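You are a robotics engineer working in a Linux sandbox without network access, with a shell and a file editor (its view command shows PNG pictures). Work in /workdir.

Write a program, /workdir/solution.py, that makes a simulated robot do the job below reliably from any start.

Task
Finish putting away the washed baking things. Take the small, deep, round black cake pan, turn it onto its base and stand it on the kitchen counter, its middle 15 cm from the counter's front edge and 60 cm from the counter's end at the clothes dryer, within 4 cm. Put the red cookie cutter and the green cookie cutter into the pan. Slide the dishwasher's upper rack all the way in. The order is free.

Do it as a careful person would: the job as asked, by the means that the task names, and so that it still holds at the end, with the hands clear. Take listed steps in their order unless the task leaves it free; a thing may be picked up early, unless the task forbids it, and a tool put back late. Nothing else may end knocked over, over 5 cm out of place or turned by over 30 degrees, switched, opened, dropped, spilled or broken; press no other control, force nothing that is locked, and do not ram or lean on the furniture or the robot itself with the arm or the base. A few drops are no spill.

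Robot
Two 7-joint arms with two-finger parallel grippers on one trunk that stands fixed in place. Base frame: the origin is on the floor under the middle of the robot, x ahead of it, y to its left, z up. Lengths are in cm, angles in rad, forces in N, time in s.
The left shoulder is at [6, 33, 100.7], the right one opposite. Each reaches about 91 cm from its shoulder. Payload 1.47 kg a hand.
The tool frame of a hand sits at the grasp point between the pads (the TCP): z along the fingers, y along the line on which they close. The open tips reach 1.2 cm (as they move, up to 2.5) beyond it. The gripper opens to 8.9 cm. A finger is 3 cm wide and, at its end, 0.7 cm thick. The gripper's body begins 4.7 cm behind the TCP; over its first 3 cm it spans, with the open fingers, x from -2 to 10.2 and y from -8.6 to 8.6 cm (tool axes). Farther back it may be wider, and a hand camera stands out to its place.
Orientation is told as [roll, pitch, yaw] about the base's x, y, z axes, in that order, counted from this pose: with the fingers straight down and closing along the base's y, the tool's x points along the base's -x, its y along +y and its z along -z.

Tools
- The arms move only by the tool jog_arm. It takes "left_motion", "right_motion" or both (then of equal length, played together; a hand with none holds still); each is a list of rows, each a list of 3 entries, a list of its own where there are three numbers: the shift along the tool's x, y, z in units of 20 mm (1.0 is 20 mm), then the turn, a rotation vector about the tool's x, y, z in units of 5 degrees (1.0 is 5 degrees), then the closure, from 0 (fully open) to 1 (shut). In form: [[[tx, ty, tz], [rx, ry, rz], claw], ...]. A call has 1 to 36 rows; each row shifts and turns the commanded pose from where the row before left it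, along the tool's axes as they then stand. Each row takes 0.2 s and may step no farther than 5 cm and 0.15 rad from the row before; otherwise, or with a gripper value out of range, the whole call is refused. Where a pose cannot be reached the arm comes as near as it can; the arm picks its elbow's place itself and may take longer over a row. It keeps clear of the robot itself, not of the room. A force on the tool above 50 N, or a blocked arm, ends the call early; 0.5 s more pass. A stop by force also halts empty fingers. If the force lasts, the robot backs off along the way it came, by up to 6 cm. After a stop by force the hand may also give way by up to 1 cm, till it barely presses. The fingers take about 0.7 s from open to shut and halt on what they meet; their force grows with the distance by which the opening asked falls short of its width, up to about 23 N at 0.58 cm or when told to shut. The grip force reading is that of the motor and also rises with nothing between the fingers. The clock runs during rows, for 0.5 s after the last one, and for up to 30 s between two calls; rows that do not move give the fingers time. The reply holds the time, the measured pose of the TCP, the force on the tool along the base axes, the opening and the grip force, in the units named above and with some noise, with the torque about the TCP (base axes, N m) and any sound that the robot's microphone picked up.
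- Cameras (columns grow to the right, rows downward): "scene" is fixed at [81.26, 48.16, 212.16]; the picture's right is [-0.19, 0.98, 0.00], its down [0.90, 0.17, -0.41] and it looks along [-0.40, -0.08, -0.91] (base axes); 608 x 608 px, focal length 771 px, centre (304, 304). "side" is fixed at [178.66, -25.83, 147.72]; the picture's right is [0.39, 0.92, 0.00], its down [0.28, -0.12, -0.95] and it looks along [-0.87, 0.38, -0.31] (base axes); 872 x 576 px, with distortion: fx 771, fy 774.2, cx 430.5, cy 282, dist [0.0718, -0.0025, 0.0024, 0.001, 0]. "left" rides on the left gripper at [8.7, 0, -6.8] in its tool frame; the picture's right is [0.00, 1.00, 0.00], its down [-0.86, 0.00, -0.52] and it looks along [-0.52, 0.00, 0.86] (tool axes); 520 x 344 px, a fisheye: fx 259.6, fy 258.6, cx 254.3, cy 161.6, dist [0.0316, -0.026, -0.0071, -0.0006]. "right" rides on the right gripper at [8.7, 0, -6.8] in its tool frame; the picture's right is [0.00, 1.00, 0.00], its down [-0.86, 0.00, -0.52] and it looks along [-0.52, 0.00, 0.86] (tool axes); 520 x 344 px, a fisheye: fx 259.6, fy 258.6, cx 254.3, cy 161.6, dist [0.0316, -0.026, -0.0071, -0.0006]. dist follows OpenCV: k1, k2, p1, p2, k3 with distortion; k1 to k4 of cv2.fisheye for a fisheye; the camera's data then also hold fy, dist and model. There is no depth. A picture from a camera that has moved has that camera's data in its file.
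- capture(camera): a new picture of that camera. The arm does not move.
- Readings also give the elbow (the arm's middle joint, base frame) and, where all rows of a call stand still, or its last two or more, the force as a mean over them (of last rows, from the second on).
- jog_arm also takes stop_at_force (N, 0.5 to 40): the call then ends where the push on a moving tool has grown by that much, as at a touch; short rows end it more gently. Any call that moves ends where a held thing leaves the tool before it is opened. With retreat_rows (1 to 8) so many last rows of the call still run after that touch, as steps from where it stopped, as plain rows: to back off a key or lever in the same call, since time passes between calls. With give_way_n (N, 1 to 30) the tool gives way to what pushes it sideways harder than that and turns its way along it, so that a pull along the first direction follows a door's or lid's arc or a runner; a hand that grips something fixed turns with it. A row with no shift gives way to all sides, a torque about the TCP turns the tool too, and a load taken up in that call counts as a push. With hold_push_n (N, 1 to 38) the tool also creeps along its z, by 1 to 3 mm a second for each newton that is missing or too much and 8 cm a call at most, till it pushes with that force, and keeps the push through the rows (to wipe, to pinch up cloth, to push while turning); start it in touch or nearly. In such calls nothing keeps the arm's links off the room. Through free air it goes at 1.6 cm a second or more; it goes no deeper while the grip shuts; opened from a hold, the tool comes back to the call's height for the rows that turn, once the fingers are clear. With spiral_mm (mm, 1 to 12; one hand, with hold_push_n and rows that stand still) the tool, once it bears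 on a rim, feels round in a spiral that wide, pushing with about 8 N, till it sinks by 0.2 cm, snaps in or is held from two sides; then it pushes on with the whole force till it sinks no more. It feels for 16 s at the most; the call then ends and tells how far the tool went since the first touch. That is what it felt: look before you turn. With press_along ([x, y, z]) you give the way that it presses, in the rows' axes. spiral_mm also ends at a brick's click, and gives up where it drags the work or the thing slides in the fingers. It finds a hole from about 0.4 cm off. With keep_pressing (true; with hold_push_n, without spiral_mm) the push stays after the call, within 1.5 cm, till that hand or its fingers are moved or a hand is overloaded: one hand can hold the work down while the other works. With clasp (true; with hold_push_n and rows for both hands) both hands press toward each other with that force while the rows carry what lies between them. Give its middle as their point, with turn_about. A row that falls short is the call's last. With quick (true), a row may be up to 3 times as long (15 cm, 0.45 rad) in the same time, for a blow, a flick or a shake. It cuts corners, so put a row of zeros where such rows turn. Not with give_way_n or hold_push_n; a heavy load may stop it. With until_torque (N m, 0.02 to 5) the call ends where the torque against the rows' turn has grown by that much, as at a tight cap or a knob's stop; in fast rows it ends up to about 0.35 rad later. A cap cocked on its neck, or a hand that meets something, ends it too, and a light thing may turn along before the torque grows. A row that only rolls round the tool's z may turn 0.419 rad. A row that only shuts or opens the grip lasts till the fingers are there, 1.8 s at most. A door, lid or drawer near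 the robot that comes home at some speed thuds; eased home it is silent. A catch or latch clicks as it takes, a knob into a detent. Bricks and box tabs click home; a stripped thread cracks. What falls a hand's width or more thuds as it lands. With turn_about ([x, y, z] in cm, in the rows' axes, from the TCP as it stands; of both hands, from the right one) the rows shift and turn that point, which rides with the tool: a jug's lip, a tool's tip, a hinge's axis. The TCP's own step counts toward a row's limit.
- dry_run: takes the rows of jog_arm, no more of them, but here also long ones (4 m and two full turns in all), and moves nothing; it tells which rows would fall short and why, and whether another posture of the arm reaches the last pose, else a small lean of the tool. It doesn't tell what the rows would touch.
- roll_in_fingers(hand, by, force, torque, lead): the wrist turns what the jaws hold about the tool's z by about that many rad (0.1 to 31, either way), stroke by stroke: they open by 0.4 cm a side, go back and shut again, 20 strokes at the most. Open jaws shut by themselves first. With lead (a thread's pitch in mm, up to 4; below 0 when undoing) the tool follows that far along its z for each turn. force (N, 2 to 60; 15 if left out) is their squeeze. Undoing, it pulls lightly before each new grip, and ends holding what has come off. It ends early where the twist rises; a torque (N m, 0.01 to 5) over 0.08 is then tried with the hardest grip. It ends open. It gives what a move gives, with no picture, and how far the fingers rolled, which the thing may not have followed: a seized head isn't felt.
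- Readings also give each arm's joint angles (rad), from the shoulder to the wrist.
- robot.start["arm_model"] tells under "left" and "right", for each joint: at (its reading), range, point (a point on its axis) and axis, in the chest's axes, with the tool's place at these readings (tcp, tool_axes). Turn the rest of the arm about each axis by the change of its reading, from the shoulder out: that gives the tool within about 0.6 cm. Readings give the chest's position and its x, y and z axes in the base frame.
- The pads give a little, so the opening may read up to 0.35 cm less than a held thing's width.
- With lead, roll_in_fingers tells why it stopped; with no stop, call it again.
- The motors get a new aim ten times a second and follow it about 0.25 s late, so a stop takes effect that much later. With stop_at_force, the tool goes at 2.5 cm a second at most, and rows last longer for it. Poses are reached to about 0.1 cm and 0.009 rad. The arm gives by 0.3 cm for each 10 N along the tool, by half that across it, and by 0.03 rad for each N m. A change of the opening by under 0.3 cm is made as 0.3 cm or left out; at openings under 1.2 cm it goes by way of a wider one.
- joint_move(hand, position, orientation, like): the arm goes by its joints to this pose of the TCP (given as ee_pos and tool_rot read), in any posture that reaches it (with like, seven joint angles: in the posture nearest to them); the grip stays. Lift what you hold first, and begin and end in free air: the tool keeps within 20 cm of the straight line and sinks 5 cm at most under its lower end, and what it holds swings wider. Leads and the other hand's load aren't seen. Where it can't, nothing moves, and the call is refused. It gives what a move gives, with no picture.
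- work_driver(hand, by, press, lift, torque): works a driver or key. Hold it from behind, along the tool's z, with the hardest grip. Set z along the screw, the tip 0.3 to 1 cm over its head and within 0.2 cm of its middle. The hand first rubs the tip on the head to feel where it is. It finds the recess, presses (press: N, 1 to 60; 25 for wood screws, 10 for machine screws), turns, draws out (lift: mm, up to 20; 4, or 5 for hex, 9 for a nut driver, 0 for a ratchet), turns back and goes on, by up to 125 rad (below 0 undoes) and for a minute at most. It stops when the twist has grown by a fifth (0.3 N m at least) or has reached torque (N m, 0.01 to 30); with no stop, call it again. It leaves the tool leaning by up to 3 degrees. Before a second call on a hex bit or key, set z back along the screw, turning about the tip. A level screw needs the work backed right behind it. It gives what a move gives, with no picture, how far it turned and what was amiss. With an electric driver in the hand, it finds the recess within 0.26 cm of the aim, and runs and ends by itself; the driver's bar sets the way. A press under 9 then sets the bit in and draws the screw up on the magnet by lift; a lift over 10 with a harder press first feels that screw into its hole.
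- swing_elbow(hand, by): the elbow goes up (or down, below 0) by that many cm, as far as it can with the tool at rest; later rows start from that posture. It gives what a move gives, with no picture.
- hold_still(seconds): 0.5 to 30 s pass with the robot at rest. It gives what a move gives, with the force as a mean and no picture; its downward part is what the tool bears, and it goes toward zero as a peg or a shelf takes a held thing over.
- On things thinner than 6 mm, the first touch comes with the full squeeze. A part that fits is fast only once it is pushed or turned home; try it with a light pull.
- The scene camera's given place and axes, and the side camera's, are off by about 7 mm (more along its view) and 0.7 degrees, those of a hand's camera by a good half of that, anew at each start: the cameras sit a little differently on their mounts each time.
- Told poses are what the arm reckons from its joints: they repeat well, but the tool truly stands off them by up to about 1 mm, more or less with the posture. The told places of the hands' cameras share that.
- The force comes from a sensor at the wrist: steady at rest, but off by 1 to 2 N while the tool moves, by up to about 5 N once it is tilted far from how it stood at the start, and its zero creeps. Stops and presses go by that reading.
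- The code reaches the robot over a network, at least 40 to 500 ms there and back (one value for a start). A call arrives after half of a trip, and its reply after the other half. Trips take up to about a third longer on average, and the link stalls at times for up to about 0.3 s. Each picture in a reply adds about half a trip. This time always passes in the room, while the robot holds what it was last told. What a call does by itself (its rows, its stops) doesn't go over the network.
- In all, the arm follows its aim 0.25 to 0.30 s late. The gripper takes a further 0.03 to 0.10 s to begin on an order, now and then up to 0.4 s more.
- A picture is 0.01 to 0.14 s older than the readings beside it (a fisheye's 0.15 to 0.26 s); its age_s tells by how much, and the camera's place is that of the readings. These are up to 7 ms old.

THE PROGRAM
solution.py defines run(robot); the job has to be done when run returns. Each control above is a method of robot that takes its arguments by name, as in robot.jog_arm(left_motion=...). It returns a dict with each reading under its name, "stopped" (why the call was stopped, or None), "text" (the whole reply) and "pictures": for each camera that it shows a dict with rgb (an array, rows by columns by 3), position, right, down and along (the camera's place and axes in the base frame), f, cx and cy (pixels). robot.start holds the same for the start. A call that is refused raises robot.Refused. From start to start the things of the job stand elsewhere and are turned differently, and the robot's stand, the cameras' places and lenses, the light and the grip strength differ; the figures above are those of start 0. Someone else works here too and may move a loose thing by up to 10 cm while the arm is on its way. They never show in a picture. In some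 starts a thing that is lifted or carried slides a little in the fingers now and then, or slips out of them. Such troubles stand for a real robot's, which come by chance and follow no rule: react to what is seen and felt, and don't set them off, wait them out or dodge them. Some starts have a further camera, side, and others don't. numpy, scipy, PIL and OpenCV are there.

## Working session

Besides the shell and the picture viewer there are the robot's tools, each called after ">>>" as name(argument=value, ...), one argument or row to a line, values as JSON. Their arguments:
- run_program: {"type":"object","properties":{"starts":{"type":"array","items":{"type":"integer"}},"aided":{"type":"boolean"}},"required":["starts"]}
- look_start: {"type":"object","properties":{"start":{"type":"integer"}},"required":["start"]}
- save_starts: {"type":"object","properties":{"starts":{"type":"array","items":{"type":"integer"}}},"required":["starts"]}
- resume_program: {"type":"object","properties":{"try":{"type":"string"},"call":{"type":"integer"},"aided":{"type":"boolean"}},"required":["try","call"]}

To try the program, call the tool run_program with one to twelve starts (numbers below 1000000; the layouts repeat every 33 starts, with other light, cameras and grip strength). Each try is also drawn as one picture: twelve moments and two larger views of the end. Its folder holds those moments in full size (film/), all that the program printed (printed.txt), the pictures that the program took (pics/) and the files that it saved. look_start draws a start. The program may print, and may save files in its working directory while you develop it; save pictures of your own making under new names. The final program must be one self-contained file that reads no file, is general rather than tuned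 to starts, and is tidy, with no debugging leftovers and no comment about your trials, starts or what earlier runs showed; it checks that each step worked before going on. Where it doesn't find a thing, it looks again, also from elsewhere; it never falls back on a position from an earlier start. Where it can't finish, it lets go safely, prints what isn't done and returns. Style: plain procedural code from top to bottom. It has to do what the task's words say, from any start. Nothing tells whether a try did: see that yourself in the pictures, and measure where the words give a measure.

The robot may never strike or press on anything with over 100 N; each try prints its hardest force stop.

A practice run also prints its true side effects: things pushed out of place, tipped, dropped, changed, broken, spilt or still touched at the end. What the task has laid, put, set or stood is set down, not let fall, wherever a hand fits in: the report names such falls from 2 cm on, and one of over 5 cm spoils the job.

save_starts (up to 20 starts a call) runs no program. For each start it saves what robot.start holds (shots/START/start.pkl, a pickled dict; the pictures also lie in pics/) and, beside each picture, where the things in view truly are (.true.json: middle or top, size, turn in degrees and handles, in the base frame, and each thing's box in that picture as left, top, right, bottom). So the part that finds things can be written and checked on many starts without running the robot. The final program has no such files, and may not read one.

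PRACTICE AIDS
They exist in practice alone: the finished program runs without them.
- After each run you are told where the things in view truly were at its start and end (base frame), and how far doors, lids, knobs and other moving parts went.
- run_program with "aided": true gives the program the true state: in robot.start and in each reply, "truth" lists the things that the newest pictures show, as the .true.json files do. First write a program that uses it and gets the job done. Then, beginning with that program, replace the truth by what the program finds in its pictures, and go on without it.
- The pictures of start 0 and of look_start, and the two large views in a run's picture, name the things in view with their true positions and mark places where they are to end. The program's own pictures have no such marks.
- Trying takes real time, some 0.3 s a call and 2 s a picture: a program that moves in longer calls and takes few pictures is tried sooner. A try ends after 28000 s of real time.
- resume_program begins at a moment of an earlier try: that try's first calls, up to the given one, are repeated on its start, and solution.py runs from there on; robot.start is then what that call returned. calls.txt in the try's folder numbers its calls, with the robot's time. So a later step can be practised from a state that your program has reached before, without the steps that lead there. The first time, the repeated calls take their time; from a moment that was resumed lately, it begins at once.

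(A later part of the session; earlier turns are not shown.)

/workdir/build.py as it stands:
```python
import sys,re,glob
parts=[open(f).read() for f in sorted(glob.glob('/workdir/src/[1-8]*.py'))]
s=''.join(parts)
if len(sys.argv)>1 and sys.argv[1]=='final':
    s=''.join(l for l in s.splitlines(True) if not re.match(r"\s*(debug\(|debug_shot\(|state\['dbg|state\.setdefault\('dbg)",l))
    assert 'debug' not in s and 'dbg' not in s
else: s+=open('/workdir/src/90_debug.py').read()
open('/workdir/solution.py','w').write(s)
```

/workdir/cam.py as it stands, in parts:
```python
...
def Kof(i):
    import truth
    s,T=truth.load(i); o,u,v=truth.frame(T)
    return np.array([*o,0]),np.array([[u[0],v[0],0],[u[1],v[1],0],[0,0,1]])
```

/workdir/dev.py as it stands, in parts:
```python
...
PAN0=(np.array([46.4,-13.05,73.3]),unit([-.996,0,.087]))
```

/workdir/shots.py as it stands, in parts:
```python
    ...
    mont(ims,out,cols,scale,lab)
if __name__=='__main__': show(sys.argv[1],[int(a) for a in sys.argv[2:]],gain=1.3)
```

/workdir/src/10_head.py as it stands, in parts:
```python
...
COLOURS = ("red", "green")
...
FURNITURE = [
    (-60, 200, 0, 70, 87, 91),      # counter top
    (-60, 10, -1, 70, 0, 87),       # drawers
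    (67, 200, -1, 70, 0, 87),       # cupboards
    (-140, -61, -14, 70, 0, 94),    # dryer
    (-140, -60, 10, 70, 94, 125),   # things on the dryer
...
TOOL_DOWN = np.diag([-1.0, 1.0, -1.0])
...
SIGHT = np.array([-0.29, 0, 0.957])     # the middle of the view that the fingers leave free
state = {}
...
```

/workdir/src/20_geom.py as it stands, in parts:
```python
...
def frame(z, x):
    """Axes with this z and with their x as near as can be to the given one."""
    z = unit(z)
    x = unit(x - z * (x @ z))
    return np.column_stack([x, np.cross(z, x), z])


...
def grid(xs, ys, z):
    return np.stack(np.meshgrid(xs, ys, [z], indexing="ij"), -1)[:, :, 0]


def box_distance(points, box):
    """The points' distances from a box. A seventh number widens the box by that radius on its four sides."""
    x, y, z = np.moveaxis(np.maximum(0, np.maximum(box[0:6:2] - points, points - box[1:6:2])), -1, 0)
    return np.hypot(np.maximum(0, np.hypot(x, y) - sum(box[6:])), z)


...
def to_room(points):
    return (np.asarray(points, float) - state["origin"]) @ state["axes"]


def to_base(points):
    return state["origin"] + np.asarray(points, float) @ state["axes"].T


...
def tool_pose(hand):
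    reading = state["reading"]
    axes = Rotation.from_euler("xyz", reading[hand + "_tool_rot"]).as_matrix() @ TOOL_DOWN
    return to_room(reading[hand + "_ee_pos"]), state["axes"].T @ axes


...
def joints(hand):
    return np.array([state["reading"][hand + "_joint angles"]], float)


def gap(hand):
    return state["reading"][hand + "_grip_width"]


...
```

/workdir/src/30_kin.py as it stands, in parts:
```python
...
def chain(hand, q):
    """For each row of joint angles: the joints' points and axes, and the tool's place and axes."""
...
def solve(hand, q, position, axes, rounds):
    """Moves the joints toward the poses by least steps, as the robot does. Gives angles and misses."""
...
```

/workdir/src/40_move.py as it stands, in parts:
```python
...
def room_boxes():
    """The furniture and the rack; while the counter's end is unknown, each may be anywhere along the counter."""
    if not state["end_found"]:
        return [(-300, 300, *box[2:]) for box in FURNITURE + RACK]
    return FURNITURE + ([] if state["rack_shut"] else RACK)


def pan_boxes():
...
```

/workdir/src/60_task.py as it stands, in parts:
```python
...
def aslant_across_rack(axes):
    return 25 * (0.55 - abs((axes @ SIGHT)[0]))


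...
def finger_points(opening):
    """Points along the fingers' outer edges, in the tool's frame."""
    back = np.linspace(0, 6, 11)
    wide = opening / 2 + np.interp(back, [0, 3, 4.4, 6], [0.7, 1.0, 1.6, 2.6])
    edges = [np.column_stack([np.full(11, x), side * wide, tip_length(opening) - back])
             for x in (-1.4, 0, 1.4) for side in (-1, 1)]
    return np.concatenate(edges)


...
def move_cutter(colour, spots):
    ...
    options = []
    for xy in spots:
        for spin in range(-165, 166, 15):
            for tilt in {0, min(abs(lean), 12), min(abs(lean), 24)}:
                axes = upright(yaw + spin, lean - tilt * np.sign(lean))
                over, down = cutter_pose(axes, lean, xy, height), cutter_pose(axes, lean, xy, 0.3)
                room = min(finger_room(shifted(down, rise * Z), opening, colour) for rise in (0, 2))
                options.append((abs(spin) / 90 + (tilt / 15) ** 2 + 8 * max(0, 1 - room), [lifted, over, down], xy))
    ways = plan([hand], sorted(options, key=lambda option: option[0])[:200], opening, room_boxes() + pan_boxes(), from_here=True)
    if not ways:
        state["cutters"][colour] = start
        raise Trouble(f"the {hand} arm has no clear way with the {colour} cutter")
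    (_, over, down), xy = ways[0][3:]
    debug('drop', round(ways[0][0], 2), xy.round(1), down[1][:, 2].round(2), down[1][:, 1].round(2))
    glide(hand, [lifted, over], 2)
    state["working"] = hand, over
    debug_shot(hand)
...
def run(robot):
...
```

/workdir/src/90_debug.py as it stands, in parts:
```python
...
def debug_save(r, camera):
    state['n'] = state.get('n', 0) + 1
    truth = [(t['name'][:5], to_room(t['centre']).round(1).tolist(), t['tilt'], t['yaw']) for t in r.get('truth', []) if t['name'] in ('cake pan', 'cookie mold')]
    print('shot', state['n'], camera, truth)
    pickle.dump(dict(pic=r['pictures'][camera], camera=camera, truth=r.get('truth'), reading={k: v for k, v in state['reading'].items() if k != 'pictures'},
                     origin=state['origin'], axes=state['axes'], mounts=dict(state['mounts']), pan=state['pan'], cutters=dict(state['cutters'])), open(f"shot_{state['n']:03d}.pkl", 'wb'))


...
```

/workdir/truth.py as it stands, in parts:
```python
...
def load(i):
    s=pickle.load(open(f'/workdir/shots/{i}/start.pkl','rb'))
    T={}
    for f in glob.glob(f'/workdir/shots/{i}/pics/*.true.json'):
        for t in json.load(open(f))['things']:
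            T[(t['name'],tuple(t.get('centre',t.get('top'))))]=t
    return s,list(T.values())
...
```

```bash
cd /workdir && cat > mock.py <<'E'
from dev import *
import traceback
LOG=[]
def debug(*a):
    if a[0] in('plan','drop','grip'): LOG.append(a)
class Mock:
    class Refused(Exception): pass
    def __init__(s,i,seed=0,moved=False):
        s.start,T=truth.load(i); s.o,s.K=Kof(i); s.r=dict(s.start,stopped=None); s.rng=np.random.default_rng(seed+i)
        s.cut={c:np.array(t['centre'],float) for c,t in zip(COLOURS,[t for t in T if t['name']=='cookie mold'])}
        if moved:
            for c in COLOURS:
                while True:
                    p=(s.cut[c]-s.o)@s.K+np.r_[s.rng.uniform(-10,10,2),0]
                    if p[1]>2.5 and min(box_distance(p,b) for b in FURNITURE[1:])>3.5 and all(np.linalg.norm(s.o+s.K@p-s.cut[d])>7.5 for d in COLOURS if d!=c): break
                s.cut[c]=s.o+s.K@p
        s.pan=(s.o+s.K@PAN0[0],s.K@PAN0[1]); s.held={}; s.t=0; s.yaw={c:s.rng.uniform(0,90) for c in COLOURS}; s.least=99
    def setq(s,h,q):
        _,_,p,A=chain(h,q); s.r=dict(s.r); s.r[h+'_joint angles']=q[0].tolist(); s.r[h+'_ee_pos']=to_base(p[0]).tolist()
        B=state['axes']@A[0]; s.r[h+'_tool_rot']=Rotation.from_matrix(B@TOOL_DOWN).as_euler('xyz').tolist()
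        if h in s.held:
            n,c,a=s.held[h]; P=to_base(p[0])+B@c
            if n=='pan': s.pan=(P,B@a)
            else: s.cut[n]=P
    def joint_move(s,hand,position,orientation,like):
        s.setq(hand,np.array([like])); s.t+=1.5; s.r['stopped']=None; return s.r
    def jog_arm(s,left_motion=None,right_motion=None,stop_at_force=None,**k):
        h='left' if left_motion else 'right'; q=joints(h); _,_,p,A=chain(h,q); p,A=p[0],A[0]; s.r=dict(s.r,stopped=None); s.t+=.7
        for sh,ro,cl in left_motion or right_motion:
            assert np.linalg.norm(sh)*2<=5 and np.radians(np.linalg.norm(ro)*5)<=.15
            p=p+A@np.array(sh)*2; A=A@Rotation.from_rotvec(np.radians(ro)*5).as_matrix(); q,_=solve(h,q,p[None],A[None],4); s.setq(h,q); s.t+=.2
            g=8.9*(1-cl); P=to_base(p); B=state['axes']@A
            if h in s.held and g>0.1:
                n=s.held.pop(h)[0]
                if n=='pan': s.pan=(np.r_[s.pan[0][:2],93.1],Z)
                else: s.cut[n][2]=91.6
            if h not in s.held:
                if g<.1 and s.r[h+'_grip_width']>.1:
                    for n,c in s.cut.items():
                        if np.linalg.norm(c-P)<3.5:
                            s.held[h]=(n,(c-P)@B,None); a=abs((np.degrees(np.arctan2(B[1,1],B[0,1]))-s.yaw[n]+45)%90-45); g=4.8 if a<18 else 4.8*(np.cos(np.radians(a))+np.sin(np.radians(a)))
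                    if h not in s.held and 6<np.linalg.norm(s.pan[0]-P)<9.5: s.held[h]=('pan',(s.pan[0]-P)@B,s.pan[1]@B); g=.5
                s.r[h+'_grip_width']=g
            elif stop_at_force:
                n=s.held[h][0]
                if (n=='pan' and 90<s.pan[0][2]<93.1) or (n!='pan' and s.cut[n][2]<91.8): s.r['stopped']='force'; break
            if stop_at_force and g<.1 and h not in s.held and ((P-s.o)@s.K)[1]>7.0 and P[2]<85: s.r['stopped']='force'; break
        return s.r
def look(c): return None
def prepared(*a): return None
def find_front_edge(p,h,d):
    R=state['robot']; ax=state['axes'].T@R.K; return np.degrees(np.arctan2(ax[1,0],ax[0,0])),to_room(R.o)@ax[:,1]
def find_counter_end(p): return to_room(state['robot'].o)[0]-60
def spot_cutter(p,c): return to_room(state['robot'].cut[c])[:2]
def truepan(): R=state['robot']; return to_room(R.pan[0]),R.pan[1]@state['axes']
def pan_in_rack(p): return truepan() if truepan()[0][2]<85 else None
def pan_on_counter(p): return truepan() if truepan()[0][2]>85 else None
def fit_pan(*a): return truepan(),1.0
if __name__=='__main__':
  moved=sys.argv[1]=='m'; verbose=sys.argv[1]=='v'
  for i in [int(a) for a in sys.argv[2:]]:
    R=Mock(i,moved=moved); LOG.clear(); t=time.time(); c0={c:((p-R.o)@R.K)[:2].round(0).tolist() for c,p in R.cut.items()}
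    print('==',i,((-R.o)@R.K)[:2].round(0),round(np.degrees(np.arctan2(R.K[1,1],R.K[0,1]))),c0)
    run(R)
    print('  ',' | '.join(f"{a[1].replace('a view of the','v').replace('the ','')} {a[2][0]} {a[3]}"+(f" {a[8][1:]}" if a[8] is not None and 'rack' not in a[1] else '') if a[0]=='plan' else f"{a[0]} {a[1]}" if a[0]=='drop' else f"grip {len(a[2])} {a[3]:.1f}" for a in LOG),f'sim {R.t:.0f} cpu {time.time()-t:.0f}',flush=True)
    if verbose:
        for a in LOG: print(*a)
E
(python3 mock.py n 0 1 12 15 19 > v/m1.txt 2>&1 &) ; python3 mock.py n 7 2 3 4 29 > v/m2.txt 2>&1; sleep 5; cat v/m1.txt v/m2.txt
```

```text
== 0 [-17. -54.] 90 {'red': [13.0, 3.0], 'green': [26.0, 9.0]}
Traceback (most recent call last):
  File "/workdir/mock.py", line 64, in <module>
    run(R)
    ~~~^^^
  File "<string>", line 1068, in run
  File "<string>", line 644, in find_room
  File "<string>", line 618, in look_down_on
  File "<string>", line 425, in look
AttributeError: 'Mock' object has no attribute 'capture'
== 7 [-17. -54.] 0 {'red': [11.0, 7.0], 'green': [36.0, 2.0]}
Traceback (most recent call last):
  File "/workdir/mock.py", line 64, in <module>
    run(R)
    ~~~^^^
  File "<string>", line 1068, in run
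  File "<string>", line 644, in find_room
  File "<string>", line 618, in look_down_on
  File "<string>", line 425, in look
AttributeError: 'Mock' object has no attribute 'capture'
```

```bash
cd /workdir && sed -i "s/^from dev import \*/exec(open('\/workdir\/dev.py').read())/" mock.py && export OMP_NUM_THREADS=1 OPENBLAS_NUM_THREADS=1 && (python3 mock.py n 0 1 12 15 19 > v/m1.txt 2>&1 &) ; python3 mock.py n 7 2 3 4 29 > v/m2.txt 2>&1; sleep 5; cat v/m1.txt v/m2.txt; wc -l solution.py
```

```text
== 0 [-17. -54.] 90 {'red': [13.0, 3.0], 'green': [26.0, 9.0]}
Trouble: the left arm has no clear way with the red cutter
Trouble: the left arm has no clear way with the red cutter
Trouble: the left arm has no clear way with the red cutter
Trouble: the left arm has no clear way with the red cutter
Trouble: the left arm has no clear way with the red cutter
Trouble: the left arm has no clear way with the red cutter
Not done: the red cutter is not in the pan; the green cutter is not in the pan; the upper rack is not in
   v counter's end l 1.0 | v counter l 0.7 | v rack l 6.29 | pan l 2.15 (15, -1, 0) | v counter l 0.27 | red cutter l 1.15 (0,) | grip 1 4.8 | red cutter l 1.02 (0,) | grip 1 4.8 | red cutter l 1.02 (0,) | grip 1 4.8 | red cutter l 1.02 (0,) | grip 1 4.8 | red cutter l 1.02 (0,) | grip 1 4.8 | red cutter l 1.02 (0,) | grip 1 4.8 sim 170 cpu 77
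== 1 [-12. -49.] 45 {'red': [18.0, 18.0], 'green': [8.0, 23.0]}
Trouble: the left arm has no clear way with the green cutter
Trouble: the left arm has no clear way with the green cutter
Trouble: the left arm has no clear way with the green cutter
Trouble: the left arm has no clear way with the green cutter
Trouble: the left arm has no clear way with the green cutter
Trouble: the left arm has no clear way with the green cutter
Not done: the red cutter is not in the pan; the green cutter is not in the pan; the upper rack is not in
   v counter's end l 0.67 | v counter l 1.84 | v rack r 6.29 | green cutter l 1.92 (15,) | grip 1 4.8 | drop 0.51 | v counter l 0.21 | pan l 3.26 (-30, 1, 0) | v counter l 0.41 | green cutter l 2.16 (15,) | grip 2 4.8 | green cutter l 1.7 (15,) | grip 2 4.8 | green cutter l 1.7 (15,) | grip 2 4.8 | green cutter l 1.7 (15,) | grip 2 4.8 | green cutter l 1.7 (15,) | grip 2 4.8 | green cutter l 1.7 (15,) | grip 2 4.8 sim 259 cpu 59
== 12 [-22. -49.] 45 {'red': [22.0, 24.0], 'green': [9.0, 15.0]}
Trouble: the left arm has no clear way with the green cutter
Trouble: the left arm has no clear way with the green cutter
Trouble: the left arm has no clear way with the green cutter
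Trouble: the left arm has no clear way with the green cutter
Trouble: the left arm has no clear way with the green cutter
Trouble: the left arm has no clear way with the green cutter
Not done: the red cutter is not in the pan; the green cutter is not in the pan; the upper rack is not in
   v counter's end l 0.76 | v counter r 2.08 | v rack r 6.22 | green cutter l 2.0 (-15,) | grip 4 4.8 | drop 0.92 | v counter l 0.34 | pan r 2.97 (-30, -1, -30) | v counter l 0.44 | green cutter l 1.89 (15,) | grip 1 4.8 | green cutter l 1.53 (15,) | grip 1 4.8 | green cutter l 1.53 (15,) | grip 1 4.8 | green cutter l 1.53 (15,) | grip 1 4.8 | green cutter l 1.53 (15,) | grip 1 4.8 | green cutter l 1.53 (15,) | grip 1 4.8 sim 219 cpu 65
== 15 [ -7. -49.] 45 {'red': [15.0, 9.0], 'green': [25.0, 18.0]}
Trouble: the left arm has no clear way with the red cutter
Trouble: the left arm has no clear way with the red cutter
Trouble: the left arm has no clear way with the red cutter
Trouble: the left arm has no clear way with the red cutter
Trouble: the left arm has no clear way with the red cutter
Trouble: the left arm has no clear way with the red cutter
Not done: the red cutter is not in the pan; the green cutter is not in the pan; the upper rack is not in
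   v counter's end l 0.7 | v counter l 0.75 | v rack r 6.36 | pan l 2.37 (15, -1, 0) | v counter l 0.39 | red cutter l 1.17 (0,) | grip 2 4.8 | red cutter l 1.02 (0,) | grip 2 4.8 | red cutter l 1.02 (0,) | grip 2 4.8 | red cutter l 1.02 (0,) | grip 2 4.8 | red cutter l 1.02 (0,) | grip 2 4.8 | red cutter l 1.02 (0,) | grip 2 4.8 sim 235 cpu 80
== 7 [-17. -54.] 0 {'red': [11.0, 7.0], 'green': [36.0, 2.0]}
Trouble: the right arm has no clear way with the red cutter
Trouble: the right arm has no clear way with the red cutter
Trouble: the right arm has no clear way with the red cutter
Trouble: the right arm has no clear way with the red cutter
Trouble: the right arm has no clear way with the red cutter
Trouble: the right arm has no clear way with the red cutter
Not done: the red cutter is not in the pan; the green cutter is not in the pan; the upper rack is not in
   v counter's end l 0.54 | v counter r 0.59 | v rack r 6.13 | pan r 0.97 (0, -1, 0) | v counter r 0.16 | red cutter r 1.24 (0,) | grip 1 4.8 | red cutter r 1.02 (0,) | grip 1 4.8 | red cutter r 1.02 (0,) | grip 1 4.8 | red cutter r 1.02 (0,) | grip 1 4.8 | red cutter r 1.02 (0,) | grip 1 4.8 | red cutter r 1.02 (0,) | grip 1 4.8 sim 157 cpu 44
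== 2 [-17. -54.] 45 {'red': [8.0, 18.0], 'green': [22.0, 8.0]}
Trouble: the left arm has no clear way with the red cutter
Trouble: the left arm has no clear way with the red cutter
Trouble: the left arm has no clear way with the red cutter
Trouble: the left arm has no clear way with the red cutter
Trouble: the left arm has no clear way with the red cutter
Trouble: the left arm has no clear way with the red cutter
Not done: the red cutter is not in the pan; the green cutter is not in the pan; the upper rack is not in
   v counter's end l 0.69 | v counter r 2.03 | v rack r 6.26 | red cutter l 2.02 (-15,) | grip 3 4.8 | drop 2.42 | v counter l 0.44 | pan r 6.01 (-45, -1, -30) | v counter l 0.42 | red cutter l 1.88 (15,) | grip 1 4.8 | red cutter l 1.55 (15,) | grip 1 4.8 | red cutter l 1.55 (15,) | grip 1 4.8 | red cutter l 1.55 (15,) | grip 1 4.8 | red cutter l 1.55 (15,) | grip 1 4.8 | red cutter l 1.55 (15,) | grip 1 4.8 sim 221 cpu 64
== 3 [-12. -54.] 45 {'red': [14.0, 4.0], 'green': [14.0, 18.0]}
Trouble: the left arm has no clear way with the green cutter
Trouble: the left arm has no clear way with the green cutter
Trouble: the left arm has no clear way with the green cutter
Trouble: the left arm has no clear way with the green cutter
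Trouble: the left arm has no clear way with the green cutter
Trouble: the left arm has no clear way with the green cutter
Not done: the red cutter is not in the pan; the green cutter is not in the pan; the upper rack is not in
   v counter's end l 0.65 | v counter r 2.01 | v rack r 6.23 | pan l 3.6 (-30, 1, 0) | v counter l 0.42 | green cutter l 1.27 (0,) | grip 1 4.8 | green cutter l 1.02 (0,) | grip 1 4.8 | green cutter l 1.02 (0,) | grip 1 4.8 | green cutter l 1.02 (0,) | grip 1 4.8 | green cutter l 1.02 (0,) | grip 1 4.8 | green cutter l 1.02 (0,) | grip 1 4.8 sim 175 cpu 52
== 4 [-17. -49.] 45 {'red': [16.0, 13.0], 'green': [21.0, 21.0]}
Trouble: the left arm has no clear way with the red cutter
Trouble: the left arm has no clear way with the red cutter
Trouble: the left arm has no clear way with the red cutter
Trouble: the left arm has no clear way with the red cutter
Trouble: the left arm has no clear way with the red cutter
Trouble: the left arm has no clear way with the red cutter
Not done: the red cutter is not in the pan; the green cutter is not in the pan; the upper rack is not in
   v counter's end l 0.7 | v counter r 2.08 | v rack r 6.23 | pan r 2.69 (-30, -1, -30) | v counter l 0.38 | red cutter l 1.46 (0,) | grip 1 4.8 | red cutter l 1.02 (0,) | grip 1 4.8 | red cutter l 1.02 (0,) | grip 1 4.8 | red cutter l 1.02 (0,) | grip 1 4.8 | red cutter l 1.02 (0,) | grip 1 4.8 | red cutter l 1.02 (0,) | grip 1 4.8 sim 159 cpu 62
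== 29 [-17. -54.] 0 {'red': [19.0, 25.0], 'green': [35.0, 4.0]}
Trouble: the right arm has no clear way with the red cutter
Trouble: the right arm has no clear way with the red cutter
Trouble: the right arm has no clear way with the red cutter
Trouble: the right arm has no clear way with the red cutter
Trouble: the right arm has no clear way with the red cutter
Trouble: the right arm has no clear way with the red cutter
Not done: the red cutter is not in the pan; the green cutter is not in the pan; the upper rack is not in
   v counter's end l 0.58 | v counter r 0.6 | v rack r 6.13 | pan r 0.97 (0, -1, 0) | v counter r 0.16 | red cutter r 1.69 (15,) | grip 3 4.8 | red cutter r 1.56 (15,) | grip 3 4.8 | red cutter r 1.56 (15,) | grip 3 4.8 | red cutter r 1.56 (15,) | grip 3 4.8 | red cutter r 1.56 (15,) | grip 3 4.8 | red cutter r 1.56 (15,) | grip 3 4.8 sim 261 cpu 59
1116 solution.py
```

```bash
cd /workdir && wc -l src/*.py && python3 - <<'E'
s=open('src/60_task.py').read()
s=s.replace("[:200], opening, room_boxes() + pan_boxes(), from_here=True)","[:200], opening, room_boxes(), from_here=True)")
s=s.replace("return 25 * (0.55 - abs((axes @ SIGHT)[0]))","return 25 * abs(0.55 - (axes @ SIGHT)[0])")
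s=s.replace('''"""Points along the fingers' outer edges, in the tool's frame."""''','''"""Points along the fingers' outer edges and along the lower edge of the gripper's body, in the tool's frame."""''')
s=s.replace("    return np.concatenate(edges)\n","    return np.concatenate(edges + [grid([-2.2], np.linspace(-5, 5, 11), -4.7)[0]])\n")
open('src/60_task.py','w').write(s)
E
export OMP_NUM_THREADS=1 OPENBLAS_NUM_THREADS=1; (python3 mock.py n $(seq 0 2 32) > v/m1.txt 2>&1 &) ; timeout 570 python3 mock.py n $(seq 1 2 31) > v/m2.txt 2>&1; cat v/m1.txt v/m2.txt
```

```text
   65 src/10_head.py
   82 src/20_geom.py
  136 src/30_kin.py
  119 src/40_move.py
  204 src/50_see.py
  475 src/60_task.py
   35 src/90_debug.py
 1116 total
== 0 [-17. -54.] 90 {'red': [13.0, 3.0], 'green': [26.0, 9.0]}
Done.
   v counter's end l 1.0 | v counter l 0.7 | v rack l 6.65 | pan l 2.15 (15, -1, 0) | v counter l 0.27 | red cutter l 1.15 (0,) | grip 1 4.8 | drop 2.47 | v counter l 0.1 | green cutter l 2.6 (-15,) | grip 4 4.8 | drop 3.21 | v counter l 0.16 | rack l 2.72 sim 194 cpu 51
== 2 [-17. -54.] 45 {'red': [8.0, 18.0], 'green': [22.0, 8.0]}
Done.
   v counter's end l 0.69 | v counter r 2.03 | v rack r 6.83 | red cutter l 2.02 (-15,) | grip 3 4.8 | drop 2.42 | v counter l 0.44 | pan r 6.01 (-45, -1, -30) | v counter l 0.42 | red cutter l 1.88 (15,) | grip 1 4.8 | drop 0.65 | v counter l 0.16 | green cutter l 1.84 (15,) | grip 1 4.8 | drop 2.85 | v counter l 0.22 | rack r 2.35 sim 216 cpu 55
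== 4 [-17. -49.] 45 {'red': [16.0, 13.0], 'green': [21.0, 21.0]}
Done.
   v counter's end l 0.7 | v counter r 2.08 | v rack r 6.79 | pan r 2.69 (-30, -1, -30) | v counter l 0.38 | red cutter l 1.46 (0,) | grip 1 4.8 | drop 2.47 | v counter l 0.08 | green cutter l 1.88 (15,) | grip 2 4.8 | drop 4.89 | v counter l 0.11 | rack r 2.29 sim 166 cpu 28
== 6 [-12. -54.] 45 {'red': [10.0, 15.0], 'green': [23.0, 3.0]}
Done.
   v counter's end l 0.64 | v counter r 2.03 | v rack r 6.82 | red cutter l 1.42 (0,) | grip 2 4.8 | drop 0.71 | v counter l 0.34 | pan l 3.23 (-30, 1, 0) | v counter l 0.43 | red cutter l 1.34 (0,) | grip 2 4.8 | drop 2.47 | v counter l 0.14 | green cutter l 1.26 (0,) | grip 1 4.8 | drop 2.63 | v counter l 0.12 | rack r 2.35 sim 206 cpu 41
== 8 [-12. -49.] 45 {'red': [12.0, 24.0], 'green': [8.0, 3.0]}
Done.
   v counter's end l 0.79 | v counter l 1.81 | v rack r 6.85 | pan r 3.41 (-30, -1, -30) | v counter l 0.33 | green cutter l 1.15 (0,) | grip 1 4.8 | drop 2.3 | v counter l 0.15 | red cutter l 1.77 (15,) | grip 1 4.8 | drop 1.81 | v counter l 0.24 | rack r 2.31 sim 163 cpu 31
== 10 [-12. -54.] 45 {'red': [14.0, 13.0], 'green': [36.0, 4.0]}
Done.
   v counter's end l 0.68 | v counter r 2.05 | v rack r 6.82 | pan l 3.59 (-30, 1, 0) | v counter l 0.42 | red cutter l 1.21 (0,) | grip 2 4.8 | drop 2.3 | v counter l 0.11 | green cutter l 7.54 (-42,) | grip 1 4.8 | drop 6.6 | v counter l 0.3 | rack r 2.35 sim 177 cpu 19
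== 12 [-22. -49.] 45 {'red': [22.0, 24.0], 'green': [9.0, 15.0]}
Done.
   v counter's end l 0.76 | v counter r 2.08 | v rack r 6.78 | green cutter l 2.0 (-15,) | grip 4 4.8 | drop 0.92 | v counter l 0.34 | pan r 2.97 (-30, -1, -30) | v counter l 0.44 | green cutter l 1.89 (15,) | grip 1 4.8 | drop 0.81 | v counter l 0.08 | red cutter l 4.04 (30,) | grip 1 4.8 | drop 4.31 | v counter l 0.24 | rack r 2.25 sim 217 cpu 31
== 14 [-17. -54.] 45 {'red': [9.0, 8.0], 'green': [9.0, 25.0]}
Done.
   v counter's end l 0.67 | v counter r 2.06 | v rack r 6.8 | red cutter l 1.41 (0,) | grip 1 4.8 | drop 0.71 | v counter l 0.23 | pan r 5.99 (-45, -1, -30) | v counter l 0.42 | green cutter l 1.89 (15,) | grip 1 4.8 | drop 0.65 | v counter l 0.09 | red cutter l 1.35 (0,) | grip 1 4.8 | drop 2.47 | v counter l 0.19 | rack r 2.35 sim 193 cpu 33
== 16 [-12. -49.] 45 {'red': [11.0, 19.0], 'green': [12.0, 9.0]}
Done.
   v counter's end l 0.79 | v counter l 1.8 | v rack r 6.8 | red cutter l 1.42 (0,) | grip 2 4.8 | drop 0.71 | v counter l 0.13 | pan l 3.2 (-30, 1, 0) | v counter l 0.41 | green cutter l 1.22 (0,) | grip 2 4.8 | drop 4.56 | v counter l 0.13 | red cutter l 1.4 (0,) | grip 1 4.8 | drop 2.47 | v counter l 0.2 | rack r 2.29 sim 212 cpu 31
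== 18 [-17. -49.] 45 {'red': [18.0, 5.0], 'green': [10.0, 4.0]}
Done.
   v counter's end l 0.72 | v counter r 2.05 | v rack r 6.79 | pan r 2.68 (-30, -1, -30) | v counter l 0.4 | green cutter l 1.22 (0,) | grip 4 4.8 | drop 4.56 | v counter l 0.18 | red cutter l 1.24 (0,) | grip 1 4.8 | drop 2.8 | v counter l 0.17 | rack r 2.28 sim 178 cpu 29
== 20 [-12. -49.] 45 {'red': [9.0, 14.0], 'green': [8.0, 6.0]}
Done.
   v counter's end l 0.73 | v counter l 1.81 | v rack r 6.78 | red cutter l 1.43 (0,) | grip 2 4.8 | drop 0.71 | v counter l 0.14 | green cutter l 1.11 (0,) | grip 3 4.8 | drop 0.71 | v counter l 0.2 | pan l 3.66 (-30, 1, 0) | v counter l 0.41 | green cutter l 2.59 (-15,) | grip 1 4.8 | drop 0.81 | v counter l 0.16 | red cutter l 1.26 (0,) | grip 1 4.8 | drop 2.47 | v counter l 0.16 | rack r 2.29 sim 230 cpu 44
== 22 [-17. -49.] 45 {'red': [24.0, 24.0], 'green': [26.0, 14.0]}
Done.
   v counter's end l 0.73 | v counter r 2.04 | v rack r 6.81 | pan r 2.69 (-30, -1, -30) | v counter l 0.4 | green cutter l 3.12 (-15,) | grip 1 4.8 | drop 2.21 | v counter l 0.22 | red cutter l 4.08 (30,) | grip 4 4.8 | drop 5.09 | v counter l 0.14 | rack r 2.27 sim 182 cpu 22
== 24 [-17. -49.] 45 {'red': [10.0, 16.0], 'green': [24.0, 18.0]}
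Done.
   v counter's end l 0.74 | v counter r 2.03 | v rack r 6.81 | red cutter l 1.44 (0,) | grip 2 4.8 | drop 0.71 | v counter l 0.17 | pan r 3.16 (-30, -1, -30) | v counter l 0.4 | red cutter l 1.18 (0,) | grip 2 4.8 | drop 2.47 | v counter l 0.22 | green cutter l 1.92 (-15,) | grip 1 4.8 | drop 3.18 | v counter l 0.26 | rack r 2.27 sim 209 cpu 36
== 1 [-12. -49.] 45 {'red': [18.0, 18.0], 'green': [8.0, 23.0]}
Done.
   v counter's end l 0.67 | v counter l 1.84 | v rack r 6.85 | green cutter l 1.92 (15,) | grip 1 4.8 | drop 0.51 | v counter l 0.21 | pan l 3.26 (-30, 1, 0) | v counter l 0.41 | green cutter l 2.16 (15,) | grip 2 4.8 | drop 0.96 | v counter l 0.18 | red cutter l 1.43 (0,) | grip 1 4.8 | drop 2.47 | v counter l 0.2 | rack r 2.31 sim 196 cpu 57
== 3 [-12. -54.] 45 {'red': [14.0, 4.0], 'green': [14.0, 18.0]}
Done.
   v counter's end l 0.65 | v counter r 2.01 | v rack r 6.8 | pan l 3.6 (-30, 1, 0) | v counter l 0.42 | green cutter l 1.27 (0,) | grip 1 4.8 | drop 2.47 | v counter l 0.16 | red cutter l 1.18 (0,) | grip 1 4.8 | drop 2.3 | v counter l 0.16 | rack r 2.33 sim 169 cpu 46
== 5 [-17. -49.] 45 {'red': [24.0, 12.0], 'green': [13.0, 16.0]}
Done.
   v counter's end l 0.72 | v counter r 2.09 | v rack r 6.79 | pan r 2.72 (-30, -1, -30) | v counter l 0.4 | green cutter l 1.29 (0,) | grip 2 4.8 | drop 6.29 | v counter l 0.38 | red cutter l 1.97 (-15,) | grip 2 4.8 | drop 1.92 | v counter l 0.25 | rack r 2.29 sim 177 cpu 25
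== 7 [-17. -54.] 0 {'red': [11.0, 7.0], 'green': [36.0, 2.0]}
Done.
   v counter's end l 0.54 | v counter r 0.59 | v rack r 6.78 | pan r 0.71 (0, -1, 0) | v counter r 0.15 | red cutter r 1.23 (0,) | grip 1 4.8 | drop 2.47 | v counter r 0.16 | green cutter r 6.47 (-30,) | grip 4 4.8 | drop 12.1 | v counter r 0.6 | rack r 2.71 sim 182 cpu 23
== 9 [-12. -54.] 45 {'red': [16.0, 12.0], 'green': [9.0, 11.0]}
Done.
   v counter's end l 0.65 | v counter r 2.04 | v rack r 6.82 | green cutter l 2.02 (-15,) | grip 4 4.8 | drop 0.67 | v counter l 0.46 | pan l 3.43 (-30, 1, 0) | v counter l 0.43 | red cutter l 1.27 (0,) | grip 3 4.8 | drop 4.56 | v counter l 0.08 | green cutter l 1.81 (15,) | grip 2 4.8 | drop 1.98 | v counter l 0.26 | rack r 2.35 sim 244 cpu 35
== 11 [-17. -49.] 45 {'red': [13.0, 12.0], 'green': [17.0, 3.0]}
Done.
   v counter's end l 0.72 | v counter r 2.07 | v rack r 6.79 | pan r 2.69 (-30, -1, -30) | v counter l 0.4 | red cutter l 1.6 (0,) | grip 1 4.8 | drop 2.3 | v counter l 0.22 | green cutter l 1.31 (0,) | grip 2 4.8 | drop 2.8 | v counter l 0.33 | rack r 2.29 sim 174 cpu 29
== 13 [-17. -49.] 45 {'red': [14.0, 8.0], 'green': [16.0, 23.0]}
Done.
   v counter's end l 0.72 | v counter r 2.04 | v rack r 6.81 | pan r 2.68 (-30, -1, -30) | v counter l 0.38 | red cutter l 1.17 (0,) | grip 1 4.8 | drop 2.3 | v counter l 0.17 | green cutter l 1.79 (15,) | grip 2 4.8 | drop 1.65 | v counter l 0.22 | rack r 2.27 sim 167 cpu 26
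== 15 [ -7. -49.] 45 {'red': [15.0, 9.0], 'green': [25.0, 18.0]}
Done.
   v counter's end l 0.7 | v counter l 0.75 | v rack l 6.89 | pan l 2.66 (15, -1, 0) | v counter l 0.39 | red cutter l 1.17 (0,) | grip 2 4.8 | drop 2.47 | v counter l 0.18 | green cutter l 2.36 (-15,) | grip 1 4.8 | drop 2.62 | v counter l 0.2 | rack r 2.34 sim 171 cpu 25
== 17 [-22. -49.] 45 {'red': [22.0, 24.0], 'green': [24.0, 13.0]}
Done.
   v counter's end l 0.72 | v counter r 2.02 | v rack r 6.8 | pan r 2.53 (-30, -1, -30) | v counter l 0.43 | red cutter l 4.24 (30,) | grip 2 4.8 | drop 3.55 | v counter l 0.27 | green cutter l 3.38 (-15,) | grip 2 6.6 | drop 4.59 | v counter l 0.21 | rack r 2.24 sim 178 cpu 20
== 19 [ -7. -59.] 45 {'red': [15.0, 4.0], 'green': [18.0, 20.0]}
Done.
   v counter's end l 0.63 | v counter l 0.66 | v rack l 6.76 | pan l 1.96 (15, -1, 0) | v counter l 0.44 | red cutter l 1.22 (0,) | grip 2 4.8 | drop 2.3 | v counter l 0.24 | green cutter l 1.78 (15,) | grip 3 4.8 | drop 0.96 | v counter l 0.08 | rack l 2.84 sim 177 cpu 26
== 21 [-17. -49.] 45 {'red': [-5.0, 3.0], 'green': [7.0, 9.0]}
Done.
   v counter's end l 0.71 | v counter r 2.05 | v rack r 6.81 | green cutter l 1.38 (0,) | grip 2 4.8 | drop 0.71 | v counter l 0.36 | pan r 3.15 (-30, -1, -30) | v counter l 0.38 | red cutter l 1.35 (0,) | grip 4 4.8 | drop 2.47 | v counter l 0.17 | green cutter l 1.29 (0,) | grip 1 4.8 | drop 2.3 | v counter l 0.24 | rack r 2.27 sim 223 cpu 37
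== 23 [-12. -54.] 45 {'red': [27.0, 10.0], 'green': [12.0, 3.0]}
Done.
   v counter's end l 0.64 | v counter r 2.04 | v rack r 6.84 | pan l 3.6 (-30, 1, 0) | v counter l 0.42 | green cutter l 1.17 (0,) | grip 2 4.8 | drop 2.47 | v counter l 0.11 | red cutter l 4.72 (-15,) | grip 1 4.8 | drop 5.55 | v counter l 0.23 | rack r 2.33 sim 181 cpu 26
== 25 [-22. -49.] 45 {'red': [23.0, 20.0], 'green': [8.0, 8.0]}
Done.
   v counter's end l 0.74 | v counter r 2.07 | v rack r 6.8 | green cutter l 1.45 (0,) | grip 1 4.8 | drop 0.71 | v counter l 0.37 | pan r 2.98 (-30, -1, -30) | v counter l 0.43 | green cutter l 1.47 (0,) | grip 1 4.8 | drop 2.3 | v counter l 0.17 | red cutter l 4.15 (30,) | grip 1 4.8 | drop 3.86 | v counter l 0.2 | rack r 2.24 sim 186 cpu 37
== 27 [ -7. -49.] 45 {'red': [37.0, 2.0], 'green': [19.0, 21.0]}
Done.
   v counter's end l 0.68 | v counter l 0.76 | v rack l 6.85 | pan l 2.66 (15, -1, 0) | v counter l 0.38 | green cutter l 1.79 (15,) | grip 2 4.8 | drop 0.81 | v counter l 0.16 | red cutter l 6.4 (-30,) | grip 1 4.8 | drop 5.77 | v counter l 0.45 | rack r 2.34 sim 184 cpu 26
== 29 [-17. -54.] 0 {'red': [19.0, 25.0], 'green': [35.0, 4.0]}
Done.
   v counter's end l 0.58 | v counter r 0.6 | v rack r 6.78 | pan r 0.71 (0, -1, 0) | v counter r 0.15 | red cutter r 1.69 (15,) | grip 2 4.8 | drop 3.64 | v counter r 0.18 | green cutter r 8.17 (-42,) | grip 2 4.8 | drop 12.27 | v counter r 0.56 | rack r 2.13 sim 173 cpu 20
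== 31 [-17. -49.] 45 {'red': [27.0, 25.0], 'green': [13.0, 7.0]}
Done.
   v counter's end l 0.73 | v counter r 2.06 | v rack r 6.81 | pan r 2.7 (-30, -1, -30) | v counter l 0.4 | green cutter l 1.48 (0,) | grip 3 4.8 | drop 4.56 | v counter l 0.2 | red cutter l 5.61 (-30,) | grip 1 4.8 | drop 3.89 | v counter l 0.29 | rack r 2.27 sim 176 cpu 22
```

```bash
cd /workdir && python3 build.py && tail -n 9 v/m1.txt | cut -c1-400
```

```text
== 20 [-12. -49.] 45 {'red': [9.0, 14.0], 'green': [8.0, 6.0]}
Done.
   v counter's end l 0.73 | v counter l 1.81 | v rack r 6.78 | red cutter l 1.43 (0,) | grip 2 4.8 | drop 0.71 | v counter l 0.14 | green cutter l 1.11 (0,) | grip 3 4.8 | drop 0.71 | v counter l 0.2 | pan l 3.66 (-30, 1, 0) | v counter l 0.41 | green cutter l 2.59 (-15,) | grip 1 4.8 | drop 0.81 | v counter l 0.16 | red cutter l 1.26 (0,) | grip 1 4.8 | drop 2.47 | v counter l 0.16 | rack r 2.29 
== 22 [-17. -49.] 45 {'red': [24.0, 24.0], 'green': [26.0, 14.0]}
Done.
   v counter's end l 0.73 | v counter r 2.04 | v rack r 6.81 | pan r 2.69 (-30, -1, -30) | v counter l 0.4 | green cutter l 3.12 (-15,) | grip 1 4.8 | drop 2.21 | v counter l 0.22 | red cutter l 4.08 (30,) | grip 4 4.8 | drop 5.09 | v counter l 0.14 | rack r 2.27 sim 182 cpu 22
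== 24 [-17. -49.] 45 {'red': [10.0, 16.0], 'green': [24.0, 18.0]}
Done.
   v counter's end l 0.74 | v counter r 2.03 | v rack r 6.81 | red cutter l 1.44 (0,) | grip 2 4.8 | drop 0.71 | v counter l 0.17 | pan r 3.16 (-30, -1, -30) | v counter l 0.4 | red cutter l 1.18 (0,) | grip 2 4.8 | drop 2.47 | v counter l 0.22 | green cutter l 1.92 (-15,) | grip 1 4.8 | drop 3.18 | v counter l 0.26 | rack r 2.27 sim 209 cpu 36
```

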